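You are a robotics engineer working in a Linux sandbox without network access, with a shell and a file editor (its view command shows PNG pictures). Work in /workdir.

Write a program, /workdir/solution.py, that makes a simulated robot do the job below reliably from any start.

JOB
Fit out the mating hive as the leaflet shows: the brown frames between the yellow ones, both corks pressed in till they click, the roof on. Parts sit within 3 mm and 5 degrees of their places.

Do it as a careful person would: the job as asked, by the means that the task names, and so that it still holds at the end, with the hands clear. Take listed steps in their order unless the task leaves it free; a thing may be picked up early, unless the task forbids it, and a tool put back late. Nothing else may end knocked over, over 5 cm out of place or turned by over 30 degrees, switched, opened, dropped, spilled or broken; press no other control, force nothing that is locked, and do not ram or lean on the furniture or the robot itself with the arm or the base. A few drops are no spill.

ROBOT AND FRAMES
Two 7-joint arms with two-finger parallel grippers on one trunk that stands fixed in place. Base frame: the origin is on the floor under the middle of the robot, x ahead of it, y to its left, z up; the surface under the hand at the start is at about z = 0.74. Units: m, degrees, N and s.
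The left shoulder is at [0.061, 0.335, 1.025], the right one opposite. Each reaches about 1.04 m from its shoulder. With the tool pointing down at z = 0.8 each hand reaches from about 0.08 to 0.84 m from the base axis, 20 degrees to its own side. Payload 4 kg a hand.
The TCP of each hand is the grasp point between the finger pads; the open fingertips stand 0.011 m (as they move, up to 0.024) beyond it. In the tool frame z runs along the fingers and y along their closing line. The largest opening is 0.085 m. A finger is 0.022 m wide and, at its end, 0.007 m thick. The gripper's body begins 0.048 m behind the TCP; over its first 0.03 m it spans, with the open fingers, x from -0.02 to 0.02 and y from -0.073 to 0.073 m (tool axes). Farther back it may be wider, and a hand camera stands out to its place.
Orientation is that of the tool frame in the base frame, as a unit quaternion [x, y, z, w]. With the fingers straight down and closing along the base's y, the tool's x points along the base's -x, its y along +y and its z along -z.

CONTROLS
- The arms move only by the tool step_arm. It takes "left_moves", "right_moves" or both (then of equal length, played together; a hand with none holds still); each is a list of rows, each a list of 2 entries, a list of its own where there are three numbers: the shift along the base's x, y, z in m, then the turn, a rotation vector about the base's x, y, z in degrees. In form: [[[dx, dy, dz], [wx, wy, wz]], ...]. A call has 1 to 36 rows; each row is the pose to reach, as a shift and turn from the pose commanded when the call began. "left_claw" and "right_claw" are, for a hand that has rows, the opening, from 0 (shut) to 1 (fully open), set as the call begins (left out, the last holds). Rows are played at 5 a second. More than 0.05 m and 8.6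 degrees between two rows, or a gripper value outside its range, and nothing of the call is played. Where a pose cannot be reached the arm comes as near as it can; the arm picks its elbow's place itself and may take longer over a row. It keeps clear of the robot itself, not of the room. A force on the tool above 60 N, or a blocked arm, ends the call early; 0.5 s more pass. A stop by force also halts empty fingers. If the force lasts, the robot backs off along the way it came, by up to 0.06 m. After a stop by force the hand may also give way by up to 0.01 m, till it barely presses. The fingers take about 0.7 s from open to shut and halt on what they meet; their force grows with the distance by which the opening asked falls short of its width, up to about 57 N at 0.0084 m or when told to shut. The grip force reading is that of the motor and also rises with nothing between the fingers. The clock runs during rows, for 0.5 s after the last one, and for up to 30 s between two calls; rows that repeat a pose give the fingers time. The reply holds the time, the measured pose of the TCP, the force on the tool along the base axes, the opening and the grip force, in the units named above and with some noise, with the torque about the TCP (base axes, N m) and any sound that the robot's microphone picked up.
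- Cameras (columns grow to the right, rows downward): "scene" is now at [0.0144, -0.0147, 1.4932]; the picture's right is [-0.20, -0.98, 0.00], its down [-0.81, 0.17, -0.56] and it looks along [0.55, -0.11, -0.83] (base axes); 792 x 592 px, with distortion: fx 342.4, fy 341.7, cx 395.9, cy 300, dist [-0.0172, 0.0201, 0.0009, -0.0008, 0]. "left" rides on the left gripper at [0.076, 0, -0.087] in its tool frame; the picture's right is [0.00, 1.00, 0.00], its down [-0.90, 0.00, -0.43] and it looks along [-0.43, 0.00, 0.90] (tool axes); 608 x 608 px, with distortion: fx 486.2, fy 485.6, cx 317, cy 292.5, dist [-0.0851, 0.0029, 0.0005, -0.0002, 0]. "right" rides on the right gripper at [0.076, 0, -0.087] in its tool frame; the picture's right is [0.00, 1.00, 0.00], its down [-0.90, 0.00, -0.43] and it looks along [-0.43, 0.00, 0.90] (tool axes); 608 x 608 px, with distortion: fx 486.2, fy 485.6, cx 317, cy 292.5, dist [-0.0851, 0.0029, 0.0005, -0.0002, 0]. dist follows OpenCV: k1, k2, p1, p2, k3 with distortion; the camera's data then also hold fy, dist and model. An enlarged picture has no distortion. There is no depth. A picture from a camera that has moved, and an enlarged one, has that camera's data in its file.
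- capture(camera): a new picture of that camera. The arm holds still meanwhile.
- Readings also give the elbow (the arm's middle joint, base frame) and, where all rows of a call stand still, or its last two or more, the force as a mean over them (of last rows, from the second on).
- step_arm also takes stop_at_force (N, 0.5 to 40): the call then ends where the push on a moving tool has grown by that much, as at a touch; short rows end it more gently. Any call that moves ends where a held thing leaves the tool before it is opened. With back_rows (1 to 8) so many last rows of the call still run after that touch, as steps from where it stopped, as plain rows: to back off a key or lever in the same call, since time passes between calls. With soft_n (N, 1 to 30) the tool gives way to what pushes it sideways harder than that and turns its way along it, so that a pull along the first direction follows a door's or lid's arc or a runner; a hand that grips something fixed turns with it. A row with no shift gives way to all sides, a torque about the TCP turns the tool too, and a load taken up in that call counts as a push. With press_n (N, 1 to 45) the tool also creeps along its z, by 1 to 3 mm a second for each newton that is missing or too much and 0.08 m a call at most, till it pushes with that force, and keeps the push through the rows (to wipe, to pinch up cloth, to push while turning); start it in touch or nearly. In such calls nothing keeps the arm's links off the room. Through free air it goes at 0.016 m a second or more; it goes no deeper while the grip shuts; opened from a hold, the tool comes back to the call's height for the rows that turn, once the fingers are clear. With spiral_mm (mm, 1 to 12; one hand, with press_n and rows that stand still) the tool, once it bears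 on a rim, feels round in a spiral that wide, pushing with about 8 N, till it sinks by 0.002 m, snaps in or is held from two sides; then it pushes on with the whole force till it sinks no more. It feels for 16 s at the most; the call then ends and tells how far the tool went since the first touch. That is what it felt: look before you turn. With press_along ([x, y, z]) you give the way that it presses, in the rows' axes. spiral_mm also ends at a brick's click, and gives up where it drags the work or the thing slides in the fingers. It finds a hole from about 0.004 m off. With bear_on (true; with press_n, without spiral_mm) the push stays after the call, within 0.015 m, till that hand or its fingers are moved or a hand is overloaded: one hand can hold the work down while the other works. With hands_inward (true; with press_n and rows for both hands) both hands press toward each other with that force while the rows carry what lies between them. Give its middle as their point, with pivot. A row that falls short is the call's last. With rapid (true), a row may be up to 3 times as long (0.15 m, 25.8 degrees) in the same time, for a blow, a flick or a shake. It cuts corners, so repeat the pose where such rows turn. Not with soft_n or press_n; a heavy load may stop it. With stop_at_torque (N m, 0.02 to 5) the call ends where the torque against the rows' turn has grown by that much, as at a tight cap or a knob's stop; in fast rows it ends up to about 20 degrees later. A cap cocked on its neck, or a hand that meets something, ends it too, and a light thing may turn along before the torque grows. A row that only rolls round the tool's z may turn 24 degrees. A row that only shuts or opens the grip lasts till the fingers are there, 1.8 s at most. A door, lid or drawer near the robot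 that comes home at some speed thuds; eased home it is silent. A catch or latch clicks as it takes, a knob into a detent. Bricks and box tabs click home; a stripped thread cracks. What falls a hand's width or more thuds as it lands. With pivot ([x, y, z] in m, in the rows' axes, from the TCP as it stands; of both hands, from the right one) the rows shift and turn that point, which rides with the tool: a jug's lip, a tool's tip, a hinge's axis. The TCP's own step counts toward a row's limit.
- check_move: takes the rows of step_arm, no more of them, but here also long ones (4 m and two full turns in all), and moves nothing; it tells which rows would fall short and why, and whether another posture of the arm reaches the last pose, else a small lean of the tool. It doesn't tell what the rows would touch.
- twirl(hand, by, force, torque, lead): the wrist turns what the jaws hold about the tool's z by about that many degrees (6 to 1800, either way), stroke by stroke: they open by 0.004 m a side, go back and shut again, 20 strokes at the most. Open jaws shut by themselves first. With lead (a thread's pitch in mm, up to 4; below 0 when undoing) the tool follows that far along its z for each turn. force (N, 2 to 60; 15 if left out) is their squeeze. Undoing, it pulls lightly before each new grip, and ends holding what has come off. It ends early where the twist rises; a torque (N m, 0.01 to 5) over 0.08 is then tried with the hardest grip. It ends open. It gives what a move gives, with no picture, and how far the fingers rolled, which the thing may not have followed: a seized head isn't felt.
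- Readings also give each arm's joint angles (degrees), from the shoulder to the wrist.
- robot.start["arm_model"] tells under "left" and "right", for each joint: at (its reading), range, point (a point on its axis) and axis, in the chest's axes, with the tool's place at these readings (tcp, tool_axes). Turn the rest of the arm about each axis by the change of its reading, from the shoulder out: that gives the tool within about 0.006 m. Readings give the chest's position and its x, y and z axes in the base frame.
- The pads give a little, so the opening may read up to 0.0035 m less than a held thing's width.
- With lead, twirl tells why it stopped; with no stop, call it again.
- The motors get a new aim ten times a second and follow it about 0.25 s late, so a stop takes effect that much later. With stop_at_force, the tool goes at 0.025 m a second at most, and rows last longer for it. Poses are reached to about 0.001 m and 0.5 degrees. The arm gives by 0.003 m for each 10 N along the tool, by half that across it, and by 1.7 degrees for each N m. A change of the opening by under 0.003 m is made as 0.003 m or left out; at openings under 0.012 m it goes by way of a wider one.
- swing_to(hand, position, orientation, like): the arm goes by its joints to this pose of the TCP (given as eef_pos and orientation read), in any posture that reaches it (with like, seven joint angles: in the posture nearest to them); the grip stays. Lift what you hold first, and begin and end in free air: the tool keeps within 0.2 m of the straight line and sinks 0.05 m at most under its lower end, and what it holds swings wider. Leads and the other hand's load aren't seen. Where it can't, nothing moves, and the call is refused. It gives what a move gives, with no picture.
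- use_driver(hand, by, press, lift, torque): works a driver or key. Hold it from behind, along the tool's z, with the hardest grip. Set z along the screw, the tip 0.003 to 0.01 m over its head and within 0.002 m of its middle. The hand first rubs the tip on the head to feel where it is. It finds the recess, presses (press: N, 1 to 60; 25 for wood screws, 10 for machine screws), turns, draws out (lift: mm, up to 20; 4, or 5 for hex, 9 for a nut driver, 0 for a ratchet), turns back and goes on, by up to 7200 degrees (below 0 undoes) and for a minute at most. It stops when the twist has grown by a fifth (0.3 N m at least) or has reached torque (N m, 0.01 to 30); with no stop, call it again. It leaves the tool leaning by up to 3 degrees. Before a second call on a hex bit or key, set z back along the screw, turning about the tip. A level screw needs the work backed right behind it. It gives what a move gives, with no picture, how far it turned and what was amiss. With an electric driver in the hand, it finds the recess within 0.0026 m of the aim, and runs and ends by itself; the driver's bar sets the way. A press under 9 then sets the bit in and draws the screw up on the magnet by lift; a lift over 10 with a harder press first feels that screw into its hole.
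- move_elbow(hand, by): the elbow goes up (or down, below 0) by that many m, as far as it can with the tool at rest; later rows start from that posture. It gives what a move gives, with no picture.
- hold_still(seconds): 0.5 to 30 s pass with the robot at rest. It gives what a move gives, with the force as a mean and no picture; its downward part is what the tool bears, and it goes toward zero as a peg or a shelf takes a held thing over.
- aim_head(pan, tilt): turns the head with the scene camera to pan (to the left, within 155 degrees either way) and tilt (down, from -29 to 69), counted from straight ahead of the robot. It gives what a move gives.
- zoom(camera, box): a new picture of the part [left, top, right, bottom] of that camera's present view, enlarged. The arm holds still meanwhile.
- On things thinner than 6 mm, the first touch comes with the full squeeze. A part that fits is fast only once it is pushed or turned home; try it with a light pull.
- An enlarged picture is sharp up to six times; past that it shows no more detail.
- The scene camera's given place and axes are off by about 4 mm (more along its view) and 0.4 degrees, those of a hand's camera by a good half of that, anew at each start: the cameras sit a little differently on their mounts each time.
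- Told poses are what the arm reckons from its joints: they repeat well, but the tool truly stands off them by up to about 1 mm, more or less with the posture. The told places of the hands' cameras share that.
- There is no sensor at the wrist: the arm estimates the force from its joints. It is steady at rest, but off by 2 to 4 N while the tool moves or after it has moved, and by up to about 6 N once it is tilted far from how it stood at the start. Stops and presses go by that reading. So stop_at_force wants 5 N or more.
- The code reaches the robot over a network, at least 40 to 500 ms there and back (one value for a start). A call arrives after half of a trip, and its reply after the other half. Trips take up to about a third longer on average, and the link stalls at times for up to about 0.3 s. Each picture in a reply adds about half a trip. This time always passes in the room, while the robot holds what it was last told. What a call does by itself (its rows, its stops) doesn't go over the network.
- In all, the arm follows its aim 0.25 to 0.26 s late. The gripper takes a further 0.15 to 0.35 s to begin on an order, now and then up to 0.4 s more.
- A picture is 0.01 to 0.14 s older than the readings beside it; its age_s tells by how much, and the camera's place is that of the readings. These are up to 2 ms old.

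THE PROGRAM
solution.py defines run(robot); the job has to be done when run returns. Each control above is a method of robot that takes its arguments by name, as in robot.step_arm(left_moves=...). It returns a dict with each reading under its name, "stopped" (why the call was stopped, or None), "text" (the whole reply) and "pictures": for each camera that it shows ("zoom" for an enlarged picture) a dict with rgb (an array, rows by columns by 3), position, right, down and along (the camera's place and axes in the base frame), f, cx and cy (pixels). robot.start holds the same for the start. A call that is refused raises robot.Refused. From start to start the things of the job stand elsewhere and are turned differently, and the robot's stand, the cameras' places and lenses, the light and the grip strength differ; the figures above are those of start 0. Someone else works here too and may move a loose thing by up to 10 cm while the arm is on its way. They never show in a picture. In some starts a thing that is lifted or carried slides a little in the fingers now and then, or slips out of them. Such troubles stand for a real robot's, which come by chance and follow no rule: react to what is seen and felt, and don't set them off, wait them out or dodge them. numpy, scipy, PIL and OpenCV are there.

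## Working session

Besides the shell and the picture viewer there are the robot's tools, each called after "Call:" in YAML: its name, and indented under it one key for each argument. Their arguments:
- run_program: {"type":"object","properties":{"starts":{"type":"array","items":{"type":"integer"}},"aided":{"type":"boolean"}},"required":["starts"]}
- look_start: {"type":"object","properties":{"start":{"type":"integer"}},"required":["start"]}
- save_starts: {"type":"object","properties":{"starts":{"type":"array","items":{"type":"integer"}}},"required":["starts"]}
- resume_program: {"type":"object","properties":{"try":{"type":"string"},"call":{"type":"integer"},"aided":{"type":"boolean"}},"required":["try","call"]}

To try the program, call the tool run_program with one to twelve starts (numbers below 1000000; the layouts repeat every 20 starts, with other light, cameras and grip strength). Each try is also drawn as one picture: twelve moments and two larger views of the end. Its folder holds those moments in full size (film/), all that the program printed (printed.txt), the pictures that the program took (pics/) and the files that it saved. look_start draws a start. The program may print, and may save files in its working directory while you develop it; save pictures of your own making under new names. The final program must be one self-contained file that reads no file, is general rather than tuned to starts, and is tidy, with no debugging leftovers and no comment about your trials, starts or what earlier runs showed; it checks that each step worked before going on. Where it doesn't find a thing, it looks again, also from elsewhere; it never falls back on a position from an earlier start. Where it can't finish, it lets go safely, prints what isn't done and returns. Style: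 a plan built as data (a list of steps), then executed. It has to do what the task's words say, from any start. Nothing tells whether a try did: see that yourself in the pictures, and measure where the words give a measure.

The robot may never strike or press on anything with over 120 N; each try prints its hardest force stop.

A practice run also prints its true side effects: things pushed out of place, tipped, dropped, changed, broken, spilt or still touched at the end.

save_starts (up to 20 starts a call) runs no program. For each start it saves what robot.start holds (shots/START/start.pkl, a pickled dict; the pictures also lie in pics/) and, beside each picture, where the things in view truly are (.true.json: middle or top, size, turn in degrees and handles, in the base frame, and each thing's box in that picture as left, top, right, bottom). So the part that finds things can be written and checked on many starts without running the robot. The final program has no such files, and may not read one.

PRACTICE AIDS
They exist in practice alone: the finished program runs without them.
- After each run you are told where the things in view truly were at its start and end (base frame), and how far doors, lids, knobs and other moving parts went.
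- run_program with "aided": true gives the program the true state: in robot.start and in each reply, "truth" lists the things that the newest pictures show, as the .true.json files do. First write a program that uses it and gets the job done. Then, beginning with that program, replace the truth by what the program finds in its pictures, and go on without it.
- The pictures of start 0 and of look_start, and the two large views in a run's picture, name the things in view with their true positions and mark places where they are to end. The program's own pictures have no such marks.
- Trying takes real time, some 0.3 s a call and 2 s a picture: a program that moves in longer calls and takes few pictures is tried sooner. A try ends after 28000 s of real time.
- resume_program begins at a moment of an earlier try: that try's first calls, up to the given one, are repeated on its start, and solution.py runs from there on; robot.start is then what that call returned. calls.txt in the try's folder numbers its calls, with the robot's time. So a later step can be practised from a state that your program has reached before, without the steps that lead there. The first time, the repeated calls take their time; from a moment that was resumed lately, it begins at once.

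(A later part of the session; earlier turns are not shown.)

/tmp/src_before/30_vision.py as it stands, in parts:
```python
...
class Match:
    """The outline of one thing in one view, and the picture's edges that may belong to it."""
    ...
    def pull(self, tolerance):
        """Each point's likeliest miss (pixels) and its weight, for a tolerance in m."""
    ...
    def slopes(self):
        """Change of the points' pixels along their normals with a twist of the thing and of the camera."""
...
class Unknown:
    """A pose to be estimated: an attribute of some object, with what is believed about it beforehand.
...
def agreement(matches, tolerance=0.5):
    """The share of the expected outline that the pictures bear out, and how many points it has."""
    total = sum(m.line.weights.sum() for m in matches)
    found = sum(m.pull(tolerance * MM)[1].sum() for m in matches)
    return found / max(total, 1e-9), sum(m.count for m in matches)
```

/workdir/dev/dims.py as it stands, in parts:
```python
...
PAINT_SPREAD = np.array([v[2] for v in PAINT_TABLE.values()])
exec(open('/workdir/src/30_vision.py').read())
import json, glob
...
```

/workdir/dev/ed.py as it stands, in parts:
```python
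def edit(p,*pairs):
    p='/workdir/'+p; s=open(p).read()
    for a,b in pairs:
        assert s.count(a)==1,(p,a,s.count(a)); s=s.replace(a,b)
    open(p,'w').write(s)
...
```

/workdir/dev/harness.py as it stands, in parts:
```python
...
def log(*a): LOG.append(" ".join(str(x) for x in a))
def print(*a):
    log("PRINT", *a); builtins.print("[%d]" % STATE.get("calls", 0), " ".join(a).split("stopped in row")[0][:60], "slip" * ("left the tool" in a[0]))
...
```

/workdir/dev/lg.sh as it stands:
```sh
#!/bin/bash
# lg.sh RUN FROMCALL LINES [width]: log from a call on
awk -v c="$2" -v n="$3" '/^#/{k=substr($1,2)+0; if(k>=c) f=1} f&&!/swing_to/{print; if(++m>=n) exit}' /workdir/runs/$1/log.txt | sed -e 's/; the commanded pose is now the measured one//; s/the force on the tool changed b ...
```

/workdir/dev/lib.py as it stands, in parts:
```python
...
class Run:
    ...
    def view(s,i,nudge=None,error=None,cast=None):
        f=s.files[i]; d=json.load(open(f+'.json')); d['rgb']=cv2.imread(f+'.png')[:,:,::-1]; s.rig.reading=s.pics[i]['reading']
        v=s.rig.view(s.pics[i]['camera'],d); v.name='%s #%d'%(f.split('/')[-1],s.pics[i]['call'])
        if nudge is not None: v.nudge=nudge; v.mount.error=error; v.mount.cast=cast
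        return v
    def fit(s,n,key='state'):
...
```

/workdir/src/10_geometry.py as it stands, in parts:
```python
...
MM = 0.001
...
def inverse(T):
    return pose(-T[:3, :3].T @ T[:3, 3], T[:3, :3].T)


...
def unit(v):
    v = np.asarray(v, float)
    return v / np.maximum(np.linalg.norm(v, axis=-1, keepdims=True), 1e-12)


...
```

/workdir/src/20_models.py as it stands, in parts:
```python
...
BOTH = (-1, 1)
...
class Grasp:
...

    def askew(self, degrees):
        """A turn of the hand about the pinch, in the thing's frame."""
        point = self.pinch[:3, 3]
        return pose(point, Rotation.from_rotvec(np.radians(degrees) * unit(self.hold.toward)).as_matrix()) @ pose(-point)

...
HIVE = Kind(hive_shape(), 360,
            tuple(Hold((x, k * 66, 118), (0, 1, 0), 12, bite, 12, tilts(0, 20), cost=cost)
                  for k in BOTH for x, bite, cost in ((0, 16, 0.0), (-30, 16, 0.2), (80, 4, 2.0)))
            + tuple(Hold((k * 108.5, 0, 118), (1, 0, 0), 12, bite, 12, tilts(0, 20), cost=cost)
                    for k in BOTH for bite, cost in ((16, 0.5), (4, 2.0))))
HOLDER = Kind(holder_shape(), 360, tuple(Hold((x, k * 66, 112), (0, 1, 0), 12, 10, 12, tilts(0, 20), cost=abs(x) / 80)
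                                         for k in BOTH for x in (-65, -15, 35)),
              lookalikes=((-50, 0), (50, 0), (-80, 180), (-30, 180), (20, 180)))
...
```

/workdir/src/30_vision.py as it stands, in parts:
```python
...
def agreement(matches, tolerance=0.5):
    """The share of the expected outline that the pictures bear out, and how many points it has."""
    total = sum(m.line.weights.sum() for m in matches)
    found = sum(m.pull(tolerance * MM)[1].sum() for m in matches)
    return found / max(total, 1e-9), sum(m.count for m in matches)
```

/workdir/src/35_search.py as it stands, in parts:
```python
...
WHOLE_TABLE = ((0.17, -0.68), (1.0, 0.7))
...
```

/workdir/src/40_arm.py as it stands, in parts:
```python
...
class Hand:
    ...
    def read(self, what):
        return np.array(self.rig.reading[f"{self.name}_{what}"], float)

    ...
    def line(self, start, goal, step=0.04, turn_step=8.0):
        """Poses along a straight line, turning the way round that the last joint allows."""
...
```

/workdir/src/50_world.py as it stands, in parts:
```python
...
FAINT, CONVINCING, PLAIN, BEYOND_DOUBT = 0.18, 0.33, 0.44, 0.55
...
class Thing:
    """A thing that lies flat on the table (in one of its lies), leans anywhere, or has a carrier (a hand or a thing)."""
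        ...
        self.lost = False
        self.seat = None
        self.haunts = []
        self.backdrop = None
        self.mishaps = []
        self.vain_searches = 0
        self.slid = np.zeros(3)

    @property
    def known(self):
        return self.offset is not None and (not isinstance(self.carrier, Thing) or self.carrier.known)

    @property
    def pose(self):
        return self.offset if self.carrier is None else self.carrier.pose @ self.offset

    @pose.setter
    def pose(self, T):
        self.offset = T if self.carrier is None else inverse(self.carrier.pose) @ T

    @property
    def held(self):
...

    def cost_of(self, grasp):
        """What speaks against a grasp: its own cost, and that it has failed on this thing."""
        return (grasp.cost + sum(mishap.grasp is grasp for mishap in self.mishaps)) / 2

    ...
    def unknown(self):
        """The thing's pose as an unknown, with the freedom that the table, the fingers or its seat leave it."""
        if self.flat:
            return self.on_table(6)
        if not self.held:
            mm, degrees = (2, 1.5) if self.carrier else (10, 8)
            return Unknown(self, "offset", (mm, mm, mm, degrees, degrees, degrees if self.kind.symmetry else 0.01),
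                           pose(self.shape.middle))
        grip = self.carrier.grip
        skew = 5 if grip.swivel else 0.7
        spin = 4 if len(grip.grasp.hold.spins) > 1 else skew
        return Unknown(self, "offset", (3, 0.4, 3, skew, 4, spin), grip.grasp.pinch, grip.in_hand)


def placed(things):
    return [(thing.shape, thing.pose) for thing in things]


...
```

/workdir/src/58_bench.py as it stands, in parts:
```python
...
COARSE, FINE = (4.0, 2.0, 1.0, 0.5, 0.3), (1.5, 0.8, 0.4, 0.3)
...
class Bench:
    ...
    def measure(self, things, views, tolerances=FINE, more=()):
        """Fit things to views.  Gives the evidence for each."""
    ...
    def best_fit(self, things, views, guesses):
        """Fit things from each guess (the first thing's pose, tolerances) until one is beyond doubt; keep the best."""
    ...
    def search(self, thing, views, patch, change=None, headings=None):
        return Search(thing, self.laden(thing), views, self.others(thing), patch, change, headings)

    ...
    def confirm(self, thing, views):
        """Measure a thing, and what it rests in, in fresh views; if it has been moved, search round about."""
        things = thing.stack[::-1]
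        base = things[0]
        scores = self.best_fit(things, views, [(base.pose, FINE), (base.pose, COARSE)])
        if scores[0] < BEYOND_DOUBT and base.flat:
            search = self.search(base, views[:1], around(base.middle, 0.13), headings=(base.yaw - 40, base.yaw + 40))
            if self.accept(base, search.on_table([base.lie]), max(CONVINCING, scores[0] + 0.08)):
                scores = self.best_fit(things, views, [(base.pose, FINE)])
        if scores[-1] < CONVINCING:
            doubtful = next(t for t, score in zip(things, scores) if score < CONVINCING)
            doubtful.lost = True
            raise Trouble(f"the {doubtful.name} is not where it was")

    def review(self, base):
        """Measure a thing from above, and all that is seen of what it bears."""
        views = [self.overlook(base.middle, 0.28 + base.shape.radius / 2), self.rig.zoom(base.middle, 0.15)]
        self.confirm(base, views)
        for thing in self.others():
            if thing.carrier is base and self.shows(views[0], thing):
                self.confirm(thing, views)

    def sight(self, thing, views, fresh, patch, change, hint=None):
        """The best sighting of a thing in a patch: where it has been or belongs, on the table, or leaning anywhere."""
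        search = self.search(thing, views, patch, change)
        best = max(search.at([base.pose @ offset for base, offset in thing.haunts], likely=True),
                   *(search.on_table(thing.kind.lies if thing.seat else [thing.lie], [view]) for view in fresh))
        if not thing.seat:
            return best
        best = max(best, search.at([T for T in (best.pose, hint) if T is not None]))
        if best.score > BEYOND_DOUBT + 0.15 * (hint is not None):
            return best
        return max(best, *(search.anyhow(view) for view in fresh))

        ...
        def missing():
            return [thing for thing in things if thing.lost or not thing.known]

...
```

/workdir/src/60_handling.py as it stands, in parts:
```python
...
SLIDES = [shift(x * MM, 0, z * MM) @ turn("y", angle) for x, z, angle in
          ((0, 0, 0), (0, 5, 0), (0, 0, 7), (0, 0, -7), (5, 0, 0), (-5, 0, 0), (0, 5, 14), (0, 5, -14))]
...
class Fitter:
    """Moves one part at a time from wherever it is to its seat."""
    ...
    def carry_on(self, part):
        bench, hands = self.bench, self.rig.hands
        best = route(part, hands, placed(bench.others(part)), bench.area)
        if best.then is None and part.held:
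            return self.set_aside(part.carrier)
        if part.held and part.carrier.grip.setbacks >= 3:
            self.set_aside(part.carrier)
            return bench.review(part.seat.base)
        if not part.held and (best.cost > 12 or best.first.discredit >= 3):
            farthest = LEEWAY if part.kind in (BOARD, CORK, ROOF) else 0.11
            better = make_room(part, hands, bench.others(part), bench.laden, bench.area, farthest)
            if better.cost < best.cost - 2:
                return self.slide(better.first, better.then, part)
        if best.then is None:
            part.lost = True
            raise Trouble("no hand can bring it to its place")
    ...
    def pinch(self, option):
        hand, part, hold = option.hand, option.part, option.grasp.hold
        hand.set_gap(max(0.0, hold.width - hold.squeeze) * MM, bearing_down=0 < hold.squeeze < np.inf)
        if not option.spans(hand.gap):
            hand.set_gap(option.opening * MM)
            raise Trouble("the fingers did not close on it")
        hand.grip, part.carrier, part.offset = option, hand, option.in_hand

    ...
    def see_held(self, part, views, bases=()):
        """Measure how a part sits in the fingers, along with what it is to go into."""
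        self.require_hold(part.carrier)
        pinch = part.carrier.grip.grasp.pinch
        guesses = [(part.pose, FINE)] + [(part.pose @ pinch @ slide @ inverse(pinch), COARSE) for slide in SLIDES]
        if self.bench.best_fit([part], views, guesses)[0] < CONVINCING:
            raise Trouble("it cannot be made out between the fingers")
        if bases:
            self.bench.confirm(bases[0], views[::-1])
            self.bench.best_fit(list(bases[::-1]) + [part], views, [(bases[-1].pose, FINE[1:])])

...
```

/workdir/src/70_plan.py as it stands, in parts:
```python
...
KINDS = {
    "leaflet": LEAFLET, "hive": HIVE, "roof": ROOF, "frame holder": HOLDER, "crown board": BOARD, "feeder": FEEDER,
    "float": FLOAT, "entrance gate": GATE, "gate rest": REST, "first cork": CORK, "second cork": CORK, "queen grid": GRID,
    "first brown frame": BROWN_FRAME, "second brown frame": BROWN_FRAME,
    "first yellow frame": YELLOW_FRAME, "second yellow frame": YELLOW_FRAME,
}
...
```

View /tmp/show.png

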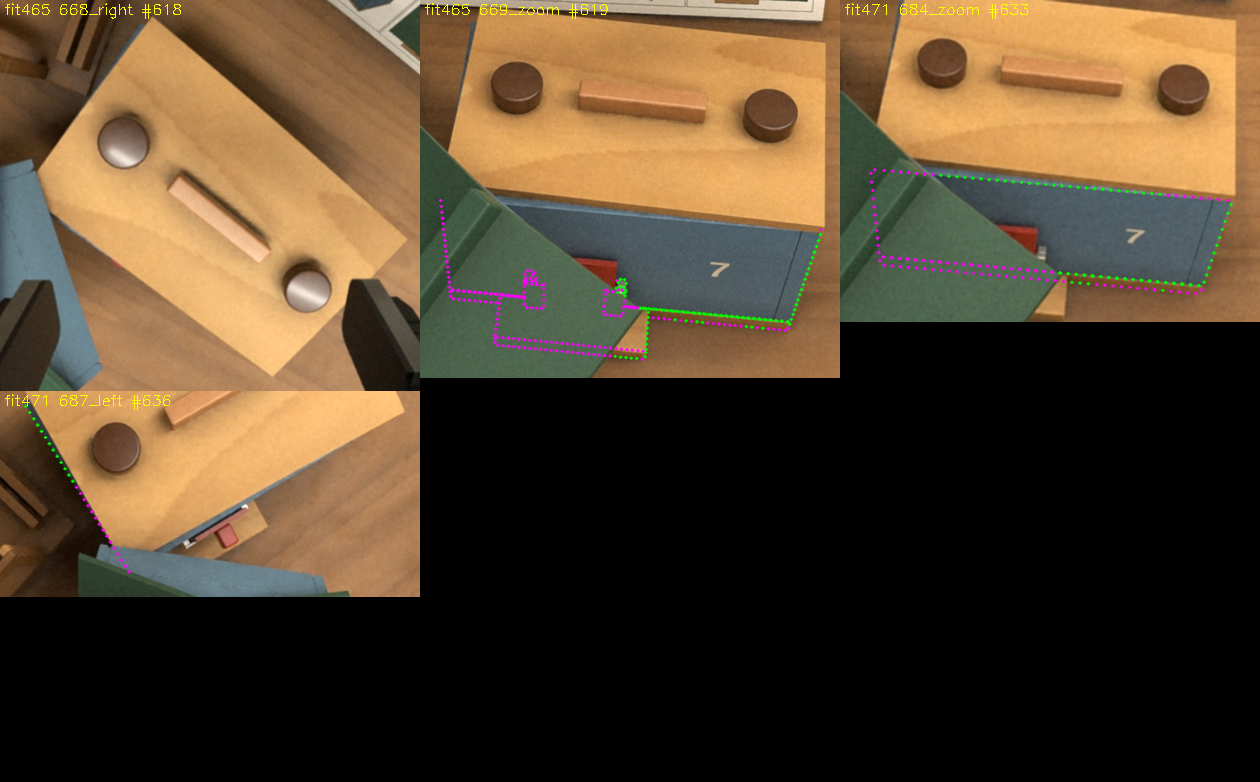

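```bash
cd /workdir && export OMP_NUM_THREADS=1 OPENBLAS_NUM_THREADS=1 && cp -r src /tmp/src_before_axes && cat > /tmp/e.py <<'EOF'
exec(open('dev/ed.py').read())
edit('src/30_vision.py',('''    """The share of the expected outline that the pictures bear out, and how many points it has."""
    total = sum(m.line.weights.sum() for m in matches)
    found = sum(m.pull(tolerance * MM)[1].sum() for m in matches)
    return found / max(total, 1e-9), sum(m.count for m in matches)''','''    """The share of the expected outline that the pictures bear out, and how many points it has.

    The share counts less where the edges that would fix the thing along one of its axes are missing.
    """
    if not matches:
        return 0.0, 0
    expected = np.concatenate([m.line.weights for m in matches])
    found = np.concatenate([m.pull(tolerance * MM)[1] for m in matches])
    telling = np.vstack([m.slopes()[0][:, :3] / m.scale[:, None] for m in matches]) ** 2
    share = found.sum() / expected.sum()
    weakest = np.min((found @ telling + 2 * share) / (expected @ telling + 2))
    return min(share, weakest / 0.62), len(expected)'''))
edit('src/20_models.py',('''    def askew(self, degrees):''','''    @property
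    def along(self):
        """The line in the thing's frame along which the fingers could have taken it just as well."""
        return unit(np.cross(self.pinch[:3, 1], self.hold.toward))

    def askew(self, degrees):'''))
edit('src/50_world.py',('''        return Unknown(self, "offset", (3, 0.4, 3, skew, 4, spin), grip.grasp.pinch, grip.in_hand)''',
'''        along = grip.grasp.along @ (inverse(grip.in_hand) @ self.offset)[:3, 3]
        slid = pose(grip.grasp.along * along * (abs(along) > 12 * MM))
        return Unknown(self, "offset", (3, 0.4, 3, skew, 4, spin), inverse(slid) @ grip.grasp.pinch, grip.in_hand @ slid)'''))
edit('src/60_handling.py',('''        pinch = part.carrier.grip.grasp.pinch
        guesses = [(part.pose, FINE)] + [(part.pose @ pinch @ slide @ inverse(pinch), COARSE) for slide in SLIDES]
        if self.bench.best_fit([part], views, guesses)[0] < CONVINCING:
            raise''','''        grasp = part.carrier.grip.grasp
        near = [(part.pose, FINE)] + [(part.pose @ grasp.pinch @ slide @ inverse(grasp.pinch), COARSE) for slide in SLIDES]
        far = [(part.pose @ pose(k * way * grasp.along), COARSE) for way in np.arange(0.015, part.shape.radius, 0.01) for k in BOTH]
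        if all(self.bench.best_fit([part], views, guesses)[0] < CONVINCING for guesses in (near, far)):
            raise'''),
('''bench.review(part.seat.base)''','''bench.review(part.seat.covers or part.seat.base)'''))
edit('src/58_bench.py',('''        search = self.search(thing, views, patch, change)
        best = max(''','''        search = self.search(thing, views, patch, change, thing.like_headings if thing.kind is HIVE else None)
        best = max('''),
('''headings=(base.yaw - 40, base.yaw + 40))''','''headings=base.like_headings)'''))
edit('src/50_world.py',('''    def cost_of(self, grasp):''','''    @property
    def like_headings(self):
        return self.yaw - 40, self.yaw + 40

    def cost_of(self, grasp):'''))
EOF
python3 /tmp/e.py; grep -n "radius" src/10_geometry.py | head -5; cat dev/t_first.py | cut -c1-220; sed -n 1,30p dev/t_fallen.py | cut -c1-220
```

```text
125:    """An upright round piece through rings of (radius, height)."""
140:        self.radius = np.linalg.norm(self.corners - self.middle, axis=1).max()
178:        if np.linalg.norm(apply(T, shape.middle) - apply(U, other.middle)) > shape.radius + other.radius + least:
# t_first.py PART(0/1) name...: repeat the first search for things on all recorded runs
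exec(open('/workdir/dev/lib.py').read())
if os.path.exists('/tmp/patch.py'): exec(open('/tmp/patch.py').read())
names=[n.replace('_',' ') for n in sys.argv[2:]]
dirs=[d for d in sorted(glob.glob('/workdir/runs/0*')) if os.path.exists(d+'/fits.pkl') and os.path.exists(d+'/log.txt') and 'search19' in open(d+'/log.txt').read()[:6000] and 'leaflet' in open(d+'/log.txt').read()[:600]
seen={}
for d in dirs: seen[d.split('start')[1]]=d
for d in list(seen.values())[int(sys.argv[1])::2]:
    R=Run(d.split('/')[-1]); s=int(d.split('start')[1]); out=[]
    for name in names:
        n=next((i for i,F in enumerate(R.fits) if F['names']==[name] and 'patch' in F),None)
        if n is None: continue
        F=R.fits[n]; V=[R.view(*x) for x in F['views']]
        th={k:Thing(k,v) for k,v in KINDS.items()}
        for k,T,c,lie in F['state']: th[k].offset=T; th[k].lie=lie
        holder=th['frame holder']; frames=[t for t in th.values() if t.kind in (BROWN_FRAME,YELLOW_FRAME)]
        for part, offset in zip(frames + [th['queen grid']], [shift(x * MM, 0, 20 * MM) for x in HOLDER_NOTCHES] + [GRID_IN_HOLDER]):
            part.carrier, part.offset = holder, offset
        b=Bench(R.rig,list(th.values())); t=th[name]; t0=time.process_time()
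        r=b.search(t,V,WHOLE_TABLE).on_table(t.kind.lies[:1])
        tt=[x for x in truth(s) if x.shape is t.shape]
        e=min((np.linalg.norm(apply(x.pose,t.shape.middle)-apply(r.pose,t.shape.middle))/MM,min(apart(x.pose@a,r.pose)[1] for a in t.kind.turns)) for x in tt) if tt and r.pose is not None else (-1,-1)
        out.append('%s %.2f e%.0f/%.0f %.1fs%s'%(name[:8],r.score,*e,time.process_time()-t0,' <<<' if e[0]>14 else ''))
    print(d.split('/')[-1],' | '.join(out),flush=True)
exec(open('/workdir/dev/t_plan.py').read().split("if __name__")[0])
rng=np.random.default_rng(int(sys.argv[1])); N=int(sys.argv[2])
for name in sys.argv[3:]:
    name,_,which=name.partition(':'); name=name.replace('_',' ')
    for li,lie in enumerate(KINDS[name].lies):
        if which and str(li) not in which: continue
        res=[]; t0=time.time()
        for _ in range(N):
            s=int(rng.integers(20)); rig,b,th=world(s); p=th[name]
            for st in PLAN:
                if st.part==name: break
                q=th[st.part]; q.carrier=q.seat.base; q.pose=q.seat.pose
            a,z=p.middle[:2],p.seat.pose[:2,3]
            p.pass_to(None)
            while True:
                xy=a+(z-a)*rng.random()+rng.normal(0,0.05,2); p.offset=shift(*xy,TABLE)@turn('z',rng.uniform(0,360))@lie
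                if clearance(placed([p]),placed(b.others(p)),False)>0.002: break
            r=route(p,rig.hands,placed(b.others(p)),b.area)
            res.append(tell(r).split()[0 if r.then is None or tell(r)[0]!=' ' else 0] if r.then is None else (tell(r).split(' ')[0]+('C' if isinstance(r.then,Carry) else '') or 'D')+'%.0f'%r.cost)
            if r.cost>12: m=make_room(p,rig.hands,b.others(p),b.laden,b.area,0.11); res[-1]='R%.0f/%s/%.0f/%d'%(m.cost,m.then.thing.name[-4:],1000*np.linalg.norm(m.then.along),m.then.degrees) if m.first else 'NONE'
            if res[-1]=='NONE': res[-1]+='(%d:%.2f,%.2f,c%d)'%(s,*xy,1000*clearance(placed([p]),placed(b.others(p)),False))
        print(name,li,(-lie[2,:3]).round(1)+0,'%.0fs'%(time.time()-t0),' '.join(res),flush=True)
```

```bash
cd /workdir && export OMP_NUM_THREADS=1 OPENBLAS_NUM_THREADS=1 && cat > /tmp/b.py <<'EOF'
exec(open('/workdir/dev/lib.py').read())
R=Run('030_start315')
for n in (190,212,322):
    b,things,V=R.fit(n,'before'); t=things[0]; f=Fitter(R.rig,b); f.require_hold=lambda h:None
    p0=t.middle; t0=time.process_time(); f.see_held(t,V)
    tr=[x for x in R.pics[R.fits[n]['views'][0][0]]['truth'] if x['name']=='hive roof'][0]
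    print(n,((t.middle-p0)/MM).round(1),((t.middle-tr['centre'])/MM).round(1),b.measure([t],V),((t.middle-tr['centre'])/MM).round(1),time.process_time()-t0)
b,things,V=R.fit(187,'before')
try: b.confirm(things[0],V); print('ok',things[0].middle)
except Trouble as t: print(t)
EOF
python3 /tmp/b.py 2>&1 | cut -c1-200 | tail
cat > dev/t_found.py <<'EOF'
# weakest-axis ratio of all recorded sightings after the first survey
exec(open('/workdir/dev/lib.py').read())
import re
for d in sorted(glob.glob('/workdir/runs/0[12]*')+glob.glob('/workdir/runs/03*')):
    if not os.path.exists(d+'/fits.pkl'): continue
    call=0; R=None; out=[]
    for l in open(d+'/log.txt'):
        if l.startswith('#'): call=int(l[1:].split()[0])
        m=re.match(r'   search(\d+) (at|anyhow|on_table) (.*?) (\d\.\d\d) .* e\(([^)]*)\)',l)
        if not m or float(m[4])<0.33: continue
        R=R or Run(d.split('/')[-1]); n=int(m[1]); F=R.fits[n]
        if 'found' not in F or np.allclose(F['patch'],WHOLE_TABLE): continue
        T=[x[2] for x in F['found'] if x[0]==m[2] and '%.2f'%x[1]==m[4]]
        if not T: continue
        try: V=[R.view(*x) for x in F['views']]
        except Exception: continue
        th={}
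        for k,U,c,lie in F['state']: th[k]=Thing(k,KINDS[k]); th[k].offset=U
        t=Thing(m[3],KINDS[m[3]]); t.offset=T[0]
        if t.kind in (HIVE,HOLDER): continue
        ms=[Match(t,v,placed([o for k,o in th.items() if k!=m[3]]),2*MM) for v in V]; ms=[x for x in ms if x.count]
        if not ms: continue
        a=agreement(ms,1.0)[0]; o=sum(x.pull(1*MM)[1].sum() for x in ms)/sum(x.line.weights.sum() for x in ms)
        err=np.linalg.norm([float(x) for x in m[5].split(',')])
        out.append((err<6,a/o,m[3][-6:],m[4],n))
    if out: print(d.split('/')[-1],'good',sum(x[0] for x in out),[(round(x[1],2),)+x[2:] for x in out if x[0] and x[1]<0.99],'bad',sum(not x[0] for x in out),[round(x[1],2) for x in out if not x[0] and x[1]<0.99],flush=True)
EOF
python3 dev/t_found.py 2>&1 | sed 's/np.float64//g' | cut -c1-200 | tail -70
```

```text
190 [ -5.5 -61.1  -0.9] [0.5 0.4 0. ] [np.float64(0.6500697693128193)] [0.5 0.2 0. ] 4.291965725
212 [ -6.4 -60.9   0.1] [0.7 0.3 0.3] [np.float64(0.65207896104944)] [0.7 0.  0.3] 4.19951647
322 [ 6.5 60.6 -0.1] [ 0.1 -0.8  0.2] [np.float64(0.6652064955430209)] [ 0.1 -0.5  0.2] 4.095312925
the roof is not where it was
011_start0 good 40 [] bad 0 []
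011_start14 good 47 [] bad 0 []
011_start2 good 12 [] bad 2 []
011_start6 good 49 [] bad 1 [(0.34)]
012_start10 good 3 [] bad 0 []
012_start19 good 7 [] bad 0 []
012_start4 good 3 [] bad 0 []
012_start5 good 3 [] bad 0 []
012_start7 good 1 [] bad 0 []
012_start8 good 1 [] bad 0 []
013_start1 good 0 [] bad 14 [(0.66), (0.72), (0.26), (0.23), (0.78), (0.85), (0.9), (0.15), (0.82), (0.87)]
013_start11 good 15 [] bad 20 [(0.5), (0.37), (0.64), (0.7), (0.29), (0.73), (0.37), (0.62), (0.77), (0.32), (0.74), (0.62), (0.41), (0.53), (0.64), (0.77), (0.78), (0.27), (0.52), (0.95)]
013_start12 good 1 [] bad 26 [(0.36), (0.8), (0.34), (0.66), (0.66), (0.22), (0.65), (0.61), (0.65), (0.91), (0.82), (0.7), (0.62), (0.7), (0.29), (0.71), (0.67), (0.66), (0.74), (0.67), (0.64), (0.31
013_start3 good 4 [] bad 4 []
014_start13 good 3 [] bad 0 []
014_start15 good 4 [] bad 2 [(0.43), (0.89)]
015_start0 good 0 [] bad 2 []
015_start3 good 1 [] bad 3 []
015_start6 good 0 [] bad 1 []
016_start0 good 5 [] bad 7 [(0.96)]
016_start3 good 12 [] bad 0 []
016_start6 good 37 [] bad 3 []
018_start3 good 7 [((0.92), 'n grid', '0.80', 0), ((0.97), 'n grid', '0.81', 2), ((0.82), 'n grid', '0.80', 4), ((0.98), 'n grid', '0.80', 5)] bad 0 []
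019_start0 good 4 [] bad 3 []
019_start3 good 4 [] bad 8 []
019_start6 good 1 [] bad 4 []
020_start109 good 2 [] bad 0 []
020_start113 good 10 [] bad 5 [(0.66)]
020_start114 good 21 [] bad 0 []
020_start115 good 2 [] bad 0 []
020_start116 good 46 [] bad 1 [(0.81)]
020_start117 good 23 [] bad 3 []
020_start118 good 6 [] bad 0 []
020_start119 good 14 [] bad 2 [(0.97), (0.69)]
021_start116 good 11 [((0.95), 'feeder', '0.58', 7), ((0.92), 'feeder', '0.58', 7), ((0.94), 'feeder', '0.58', 7), ((0.14), 'feeder', '0.48', 16)] bad 0 []
022_start100 good 23 [] bad 4 []
022_start102 good 42 [] bad 21 []
022_start104 good 9 [] bad 3 [(0.78), (0.75)]
022_start107 good 69 [] bad 4 []
022_start110 good 25 [] bad 0 []
022_start111 good 6 [] bad 0 []
025_start122 good 28 [] bad 1 [(0.8)]
025_start123 good 50 [] bad 4 [(0.14)]
025_start126 good 66 [] bad 4 [(0.65)]
025_start128 good 24 [] bad 0 []
025_start132 good 6 [] bad 0 []
025_start135 good 27 [] bad 0 []
026_start123 good 1 [((0.3), 'n grid', '0.64', 3)] bad 0 []
029_start300 good 2 [] bad 0 []
029_start301 good 1 [] bad 0 []
029_start302 good 7 [] bad 0 []
029_start303 good 20 [] bad 0 []
029_start304 good 11 [] bad 2 []
029_start305 good 4 [] bad 3 [(0.96)]
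029_start306 good 4 [] bad 0 []
029_start307 good 1 [] bad 10 [(0.64), (0.83), (0.81), (0.32), (0.6), (0.31), (0.54)]
029_start308 good 2 [] bad 0 []
029_start309 good 1 [] bad 0 []
030_start304 good 7 [] bad 0 []
030_start307 good 23 [] bad 1 []
030_start310 good 2 [] bad 0 []
030_start311 good 6 [] bad 0 []
030_start312 good 1 [] bad 0 []
030_start313 good 4 [] bad 0 []
030_start314 good 6 [] bad 0 []
030_start315 good 17 [] bad 2 [(0.9), (0.9)]
030_start316 good 11 [] bad 3 []
030_start317 good 4 [] bad 0 []
030_start318 good 2 [] bad 0 []
030_start319 good 19 [] bad 0 []
```

```bash
cd /workdir && for s in 310 311 312 313 314 316 317 318 319 304 307; do echo "== $s $(grep -c '^#' runs/030_start$s/log.txt)"; awk '/^#/{k=substr($1,2)+0} /PRINT/{print "["k"]" $0}' runs/030_start$s/log.txt | cut -c1-110 | head -12; done
```

```text
== 310 247
[487]PRINT The hive is fitted out.
== 311 229
[166]PRINT float: the float is not where it was
[465]PRINT The hive is fitted out.
== 312 247
[334]PRINT first cork: it lies elsewhere than was thought
[476]PRINT The hive is fitted out.
== 313 223
[461]PRINT The hive is fitted out.
== 314 254
[504]PRINT The hive is fitted out.
== 316 258
[57]PRINT entrance gate: the entrance gate is not where it was
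[162]PRINT queen grid: it slipped out of the fingers
[506]PRINT The hive is fitted out.
== 317 236
[328]PRINT first cork: the fingers did not close on it
[479]PRINT The hive is fitted out.
== 318 231
[463]PRINT The hive is fitted out.
== 319 289
[169]PRINT feeder: it slipped out of the fingers
[369]PRINT crown board: the crown board is not where it was
[559]PRINT The hive is fitted out.
== 304 240
[291]PRINT crown board: the crown board is not where it was
[474]PRINT The hive is fitted out.
== 307 300
[54]PRINT entrance gate: the right hand did not get where it should (stopped in row 3 (right hand): the held t
[156]PRINT feeder: the right hand was stopped on its way up (stopped in row 7 (right hand): the held thing lef
[267]PRINT second brown frame: the left hand did not get where it should (stopped in row 9 (left hand): the he
[569]PRINT The hive is fitted out.
```

```bash
cd /workdir && dev/lg.sh 030_start317 318 34 190
```

```text
#319 t784 L n36 d(0.8,0.8,-123.6) force=8.0 at(328,-107,802) err(0.1,0.0,-0.3) 0.3deg F(-0,0,6) gap46.7 j(44,46,-24,90,22,48,94)
#320 t786 L n1 d(-0.0,0.0,-1.4) force=8.0 at(328,-107,801) err(0.1,-0.4,0.4) 0.2deg F(1,1,4) gap46.7
   fit154 tol1.5 first cork 0.50 mv0.4/0.2 e(1.1,0.4,-0.2)
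   fit155 tol4 first cork 0.50 mv0.4/0.2 e(1.1,0.4,-0.2)
   search156 on_table first cork 0.52 (328,-107,751) yaw -151 up(0.00,-0.00,1.00) e(1.1,0.4,-0.1) 0.2s
#323 t792 L n16 d(0.2,0.4,-25.2) force=8.0 at(329,-106,775) err(0.4,0.2,-0.4) 0.3deg F(1,2,5) gap46.7
#324 t795 L n1 d(0.0,0.0,0.0) claw=0.0 at(328,-107,776) err(0.0,-0.1,0.4) 0.2deg F(0,1,4) gap0.0
#325 t796 L n1 d(0.0,0.0,0.0) claw=0.55 at(328,-107,776) err(0.0,-0.1,0.3) 0.2deg F(0,1,4) gap46.7
#326 t798 L n3 d(0.0,0.0,25.0)  at(328,-106,801) err(0.2,0.2,0.5) 0.2deg F(0,-0,1) gap46.7
#327 t802 L n17 d(5.8,-9.8,131.5)  at(334,-117,932) err(0.2,-0.2,-0.0) 0.3deg F(-1,1,3) gap46.7 j(60,27,2,95,-1,46,1)
#328 t804 L n1 d(0.0,0.0,0.0) claw=1.0 at(334,-116,932) err(0.2,-0.1,-0.1) 0.2deg F(-1,1,3) gap85.3
   fit157 tol1.5 first cork 0.02 mv1.5/0.2 e(83.6,11.8,-0.0)
   fit158 tol4 first cork 0.02 mv1.5/0.2 e(83.6,11.8,-0.0)
   search159 on_table first cork 0.70 (247,-118,751) yaw 174 up(-0.00,0.00,1.00) e(0.5,-0.5,-0.0) 0.2s
   fit160 tol1.5 first cork 0.70 mv0.1/0.1 e(0.6,-0.4,-0.1)
PRINT first cork: the fingers did not close on it
===== first cork cpu 65
  > take first cork left cost 0.4 (0, 0, 16) tilt 0 strain 0.0 crowd 0.0 drop 0 swivel 0
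#331 t813 L n20 d(-54.2,666.4,188.2)  at(280,550,1120) err(-0.4,0.5,0.5) 0.3deg F(1,0,4) gap85.3 j(27,-5,68,95,5,87,20)
#335 t822 L n1 d(0.0,0.0,0.0) claw=0.55 at(280,550,1120) err(0.0,-0.1,0.1) 0.3deg F(0,2,3) gap47.3
#336 t827 L n20 d(-33.6,-668.6,-194.5)  at(246,-119,925) err(-0.2,-0.4,-0.4) 0.4deg F(0,3,4) gap47.3 j(48,34,-32,88,19,63,12)
   fit161 tol1.5 first cork 0.65 mv0.2/0.1 e(0.8,-0.2,-0.0)
#339 t837 L n36 d(0.3,0.2,-123.5) force=8.0 at(246,-118,802) err(-0.7,0.1,0.1) 0.4deg F(0,2,4) gap47.3 j(51,44,-26,96,25,46,7)
#340 t838 L n1 d(0.1,-0.0,-1.5) force=8.0 at(247,-118,801) err(-0.1,-0.1,0.5) 0.4deg F(0,2,4) gap47.3
   fit162 tol1.5 first cork 0.60 mv0.8/0.2 e(0.6,0.4,-0.5)
#343 t845 L n17 d(-0.1,0.7,-25.6) force=8.0 at(247,-118,775) err(-0.0,-0.2,-0.0) 0.3deg F(-0,0,5) gap47.3
#344 t847 L n1 d(0.0,0.0,0.0) claw=0.0 at(247,-118,775) err(0.1,-0.2,0.1) 0.2deg F(-0,0,5) gap32.5
#345 t849 L n7 d(0.0,0.0,40.0)  at(247,-117,815) err(0.4,0.3,0.3) 0.0deg F(-0,1,3) gap32.5
===== first cork cpu 66
  > put first cork left cost 0.4 (0, 0, 16) tilt 0 strain 0.0 crowd 0.4 drop 0 swivel 0
#346 t854 L n17 d(240.5,97.7,118.9)  at(488,-20,934) err(0.4,-0.3,-0.1) 0.4deg F(0,2,4) gap32.5 j(36,38,-6,73,4,69,-40)
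   fit163 tol1.5 first cork 0.65 mv0.8/1.7 e(0.3,0.0,-1.0) inhand(-0.5,0.3,0.4,0.1,-1.7,-0.0)
   fit164 tol1.5 hive 0.75 mv0.8/0.1 e(1.3,0.2,-0.1)/-0.0 | crown board 0.74 mv1.0/0.1 e(1.0,-0.4,0.4)/-0.2
   fit165 tol0.8 hive 0.75 mv0.3/0.0 e(1.3,0.5,-0.2)/-0.0 | crown board 0.74 mv0.3/0.0 e(1.0,-0.1,0.4)/-0.2 | first cork 0.64 mv0.8/0.4 e(0.7,0.0,-0.3) inhand(-0.1,0.3,-0.3,0.1,-1.4,-0.0)
```

```bash
cd /workdir && sed -n 1,60p src/10_geometry.py && cat src/40_arm.py
```

```text
"""Fit out the mating hive as its leaflet shows.

Every thing is a small model of convex solids.  Things are found by matching these models to the
cameras' pictures, grasps are chosen by reach and clearance, and the plan at the end of this file is
carried out step by step, each step being checked by eye before the next one begins.
"""
import itertools
from collections import Counter
from contextlib import suppress
from dataclasses import dataclass, field
from functools import cached_property, lru_cache

import cv2
import numpy as np
from scipy.spatial import ConvexHull
from scipy.spatial.transform import Rotation

MM = 0.001
TABLE = 0.74
UP = np.array([0.0, 0.0, 1.0])


# ---------------------------------------------------------------------------------------------
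# Poses (4 x 4 matrices; lengths in m, angles in degrees)
# ---------------------------------------------------------------------------------------------

def pose(position=(0, 0, 0), rotation=None):
    T = np.eye(4)
    T[:3, 3] = position
    if rotation is not None:
        T[:3, :3] = rotation
    return T


def shift(x=0.0, y=0.0, z=0.0):
    return pose((x, y, z))


def turn(axis, degrees):
    return pose(rotation=Rotation.from_euler(axis, degrees, degrees=True).as_matrix())


def inverse(T):
    return pose(-T[:3, :3].T @ T[:3, 3], T[:3, :3].T)


def apply(T, points):
    return np.asarray(points) @ T[:3, :3].T + T[:3, 3]


def twist(T):
    """Shift and rotation vector (radians) of a pose, as six numbers."""
    return np.r_[T[:3, 3], Rotation.from_matrix(T[:3, :3]).as_rotvec()]


def untwist(six):
    return pose(six[:3], Rotation.from_rotvec(six[3:]).as_matrix())


def adjoint(T):


# ---------------------------------------------------------------------------------------------
# The arms
# ---------------------------------------------------------------------------------------------

UPPER_ARM, FOREARM, WRIST_TO_TCP = 0.4208, 0.3143, 0.309
FULL_GAP = 0.085
MOST_ROWS = 36
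CAMERA_IN_TOOL = shift(0.076, 0, -0.087) @ turn("y", -25.5) @ turn("z", 90)


class Trouble(Exception):
    """Something did not go as planned; the step may be tried again."""


def pointing_down(camera_side, tilt=0.0):
    """A tool pose whose camera lies toward the given heading; a tilt swings the fingers that way too."""
    return turn("z", camera_side) @ turn("x", 180) @ turn("y", tilt)


def raised(T, by):
    return shift(z=by) @ T


def lean(tool):
    """How far the fingers are from pointing straight down."""
    return np.degrees(np.arccos(np.clip(-tool[2, 2], -1, 1)))


class Hand:
    """One arm with its gripper."""

    def __init__(self, rig, name):
        self.rig, self.name = rig, name
        self.side = 1 if name == "left" else -1
        self.shoulder = np.array(rig.reading["chest position"]) + (0.06, 0.33 * self.side, 0)
        self.home = shift(0.28, 0.55 * self.side, 1.12) @ pointing_down(20 * self.side)
        self.aim = self.pose
        self.grip = None

    def read(self, what):
        return np.array(self.rig.reading[f"{self.name}_{what}"], float)

    @property
    def pose(self):
        return pose(self.read("eef_pos"), Rotation.from_quat(self.read("orientation")).as_matrix())

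    @property
    def gap(self):
        return float(self.read("finger_gap"))

    @property
    def force(self):
        return np.linalg.norm(self.read("wrist_force"))

    @property
    def holding(self):
        """Whether the fingers stand as far apart as the part that they took is wide."""
        return self.grip is not None and self.grip.spans(self.gap)

    @property
    def sag(self):
        """How far the elbow, whose place the arm picks itself, is below its highest place."""
        return self.shoulder[2] + UPPER_ARM * np.cos(np.radians(self.posture(self.pose)[0][1])) - self.read("elbow")[2]

    @property
    def tangled(self):
        """Whether the wrist is bent the wrong way, the elbow hangs down or a joint is at its stop."""
        joints = self.read("joint angles")
        return bool(joints[5] < 0 or self.sag > 0.3 or np.abs(joints).max() > 173)

    def bodies(self):
        """Shapes and poses of the gripper and the arm, for working out what they hide."""
        T = self.pose
        joints = [self.shoulder, self.read("elbow"), T[:3, 3] - WRIST_TO_TCP * T[:3, 2]]
        links = [(link_shape(length), pose(a, Rotation.align_vectors([b - a], [UP])[0].as_matrix()))
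                 for a, b, length in zip(joints, joints[1:], (UPPER_ARM, FOREARM))]
        return [(shape, T) for shape in gripper_shapes(round(self.gap / MM))] + links

    def posture(self, T):
        """The joint angles for a tool pose with the elbow straight up, and the wrist's distance from the shoulder."""
        wrist = T[:3, 3] - WRIST_TO_TCP * T[:3, 2] - self.shoulder
        span = np.linalg.norm(wrist)
        bent = np.clip(span, 0.2, UPPER_ARM + FOREARM - 1e-4)
        around = np.arctan2(wrist[1], wrist[0])
        upper = np.arccos(wrist[2] / span) - np.arccos((UPPER_ARM ** 2 + bent ** 2 - FOREARM ** 2) / (2 * UPPER_ARM * bent))
        elbow = np.pi - np.arccos((UPPER_ARM ** 2 + FOREARM ** 2 - bent ** 2) / (2 * UPPER_ARM * FOREARM))
        (c, s), (cf, sf) = ((np.cos(a), np.sin(a)) for a in (around, upper + elbow))
        R = np.array([[c * cf, s * cf, -sf], [-s, c, 0], [c * sf, s * sf, cf]]) @ T[:3, :3]
        joints = np.degrees([-around, upper, 0, elbow, np.arctan2(R[1, 2], R[0, 2]),
                             np.arccos(np.clip(R[2, 2], -1, 1)), np.arctan2(-R[2, 1], R[2, 0])])
        joints[::2] *= self.side
        return joints, span

    def exertion(self, T):
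        """For each of the arm's limits, a number that is zero where it begins to tell at a pose and one where it is met."""
        joints, span = self.posture(T)
        return np.array([(span - 0.64) / 0.078, (0.33 - span) / 0.068, (joints[5] - 100) / 13, (35 - joints[5]) / 22,
                         (abs(joints[6]) - 125) / 38, (abs(joints[4]) - 80) / 50, (joints[0] - 66) / 12])

    def strain(self, T):
        """A cost for coming near the arm's limits: zero when at ease, infinite when out of reach."""
        shares = self.exertion(T)
        return np.inf if shares.max() > 1 else float((np.maximum(shares, 0) ** 2).sum())

    def reaches(self, T):
        return self.exertion(T).max() < 1.13

    def line(self, start, goal, step=0.04, turn_step=8.0):
        """Poses along a straight line, turning the way round that the last joint allows."""
        def poses(count, roll):
            rotation = Rotation.from_matrix(start[:3, :3].T @ goal[:3, :3]).as_rotvec()
            return [pose(start[:3, 3] + share * (goal - start)[:3, 3],
                         start[:3, :3] @ (Rotation.from_rotvec(share * rotation) * Rotation.from_rotvec(share * roll * UP)).as_matrix())
                    for share in np.linspace(0, 1, count + 1)]

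        last_joint = [self.posture(T)[0][6] for T in poses(8, 0.0)]
        roll = self.side * np.radians(last_joint[-1] - np.unwrap(last_joint, period=360)[-1])
        trial = poses(12, roll)
        distance, angle = 12 * np.max([apart(a, b) for a, b in zip(trial, trial[1:])], axis=0)
        return poses(int(max(distance / step, angle / turn_step)) + 1, roll)[1:]

    def arc(self, start, goal):
        """Poses along which all joints turn evenly."""
        def tool(joints):
            around, upper, _, elbow, roll, bend, spin = joints * (-self.side, 1, 1, 1, self.side, 1, self.side)
            return (pose(self.shoulder) @ turn("z", around) @ turn("y", upper) @ shift(z=UPPER_ARM) @ turn("y", elbow)
                    @ shift(z=FOREARM) @ turn("z", roll) @ turn("y", bend) @ turn("z", spin + 180) @ shift(z=WRIST_TO_TCP))

        first, last = self.posture(start)[0], self.posture(goal)[0]
        return [tool(joints) for joints in np.linspace(first, last, int(np.abs(last - first).max() / 7) + 2)[1:-1]] + [goal]

    def follow(self, poses, **options):
        """Pass through poses.  Gives the reply of the last call; a stopped call is the last.

        Rows count from the pose last commanded, so that is kept track of, and drawn toward the measured one.
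        """
        for first in range(0, len(poses), MOST_ROWS):
            batch = poses[first:first + MOST_ROWS]
            rows = [[(T - self.aim)[:3, 3].tolist(),
                     Rotation.from_matrix(T[:3, :3] @ self.aim[:3, :3].T).as_rotvec(degrees=True).tolist()] for T in batch]
            reply = self.rig.call("step_arm", **{f"{self.name}_moves": rows}, **options)
            miss = twist(inverse(batch[-1]) @ self.pose)
            if reply["stopped"]:
                self.aim = self.pose
                break
            trust = 0.0 if self.force > 7 else 1.0 if np.linalg.norm(miss[:3]) > 5 * MM else 0.2
            self.aim = batch[-1] @ untwist(trust * miss)
        return reply

    def move(self, *goals, step=0.04):
        """Go through free air along straight lines; while the tool leans far, in stages with the elbow kept up."""
        stops = [self.aim, *goals]
        poses = [T for a, b in zip(stops, stops[1:]) for T in self.line(a, b, step)]
        stage = 4 if max(map(lean, poses)) > 45 else len(poses)
        for first in range(0, len(poses), stage):
            if first and self.sag > 0.06:
                with suppress(Trouble):
                    self.rig.call("move_elbow", hand=self.name, by=float(min(self.sag, 0.4)))
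            reply = self.follow(poses[first:first + stage])
            if reply["stopped"] or not is_near(self.pose, poses[:first + stage][-1], 0.01, 3):
                break
        if not reply["stopped"] and 2 * MM < apart(self.pose, goals[-1])[0] < 0.03:
            self.aim = self.pose
            reply = self.follow(self.line(self.aim, goals[-1], step))
        distance, angle = apart(self.pose, goals[-1])
        if reply["stopped"] or distance > 8 * MM or angle > 3:
            raise Trouble(f"the {self.name} hand did not get where it should ({reply['stopped'] or 'out of reach'})")

    def feel(self, *goals, force=8.0):
        """Go along straight lines, slowly near their ends, until something pushes back.  Tells whether it did."""
        poses = []
        for start, goal in zip((self.aim,) + goals, goals):
            line = self.line(start, goal, 1.5 * MM, 1.5)
            poses += [T for i, T in enumerate(line) if i < 8 or i >= len(line) - 6 or i % 3 == 0]
        return bool(self.follow(poses, stop_at_force=force)["stopped"])

    def bear_down(self, poses, **options):
        """Pass through poses while pressing on what lies just under the fingertips."""
        self.follow(poses, press_n=14, press_along=[0, 0, -1], **options)
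        self.aim = self.pose

    def lift(self, height):
        """Go straight up, gently at first."""
        gentle = raised(self.aim, min(height, 0.02))
        reply = self.follow(self.line(self.aim, gentle, 0.005) + self.line(gentle, raised(self.aim, height), 0.02))
        if reply["stopped"]:
            raise Trouble(f"the {self.name} hand was stopped on its way up ({reply['stopped']})")

    def set_gap(self, gap, bearing_down=False):
        claw = {f"{self.name}_claw": float(np.clip(gap / FULL_GAP, 0, 1))}
        if bearing_down:
            self.bear_down([self.aim] * 5)
            self.bear_down([self.aim] * 8, **claw)
        else:
            self.follow([self.aim], **claw)

    def swing_home(self):
        """Go to the resting pose by the joints, elbow up; a wrist that is bent the wrong way is stretched first."""
        stretched = shift(x=0.4) @ self.home @ turn("y", 62)
        for T in [stretched] * bool(self.read("joint angles")[5] < 0) + [self.home]:
            self.rig.call("swing_to", hand=self.name, position=T[:3, 3].tolist(),
                          orientation=Rotation.from_matrix(T[:3, :3]).as_quat().tolist(), like=self.posture(T)[0].tolist())
            self.aim = self.pose


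class Rig:
    """The robot: its latest readings, its hands and its cameras."""

    def __init__(self, robot):
        self.robot = robot
        self.reading = robot.start
        self.sounds = ""
        self.hands = [Hand(self, "left"), Hand(self, "right")]
        self.mounts = {name: Mount() for name in ("scene", "left", "right")}
        self.scene = View("scene", robot.start["pictures"]["scene"], self.mounts["scene"])

    def call(self, control, **arguments):
        try:
            reply = getattr(self.robot, control)(**arguments)
        except self.robot.Refused as refusal:
            raise Trouble(f"{control} was refused: {refusal}") from None
        self.sounds += str(reply.get("heard", ""))
        if "left_eef_pos" in reply:
            self.reading = reply
        return reply

    @property
    def clicked(self):
        return "snap" in self.sounds or "click" in self.sounds

    def capture(self, camera):
        self.call("hold_still", seconds=0.5)
        return self.view(camera, self.call("capture", camera=camera)["pictures"][camera])

    def zoom(self, point, radius):
        """An enlarged scene picture that reaches `radius` above and below a point."""
        size = self.scene.size
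        half = size / size[1] * radius * self.scene.focal[1] / apply(inverse(self.scene.pose), point)[2]
        half = np.clip(half, size / 12, size / 2)
        centre = np.clip(self.scene.project(np.array(point)), half, size - half)
        box = np.r_[centre - half, centre + half].round().astype(int).tolist()
        return self.view("scene", self.call("zoom", camera="scene", box=box)["pictures"]["zoom"])

    def view(self, camera, picture):
        view = View(camera, picture, self.mounts[camera])
        for hand in self.hands:
            view.blockers += hand.bodies()
            if hand.name == camera:
                view.told[:3, 3] = apply(hand.pose, CAMERA_IN_TOOL[:3, 3])
        return view
```

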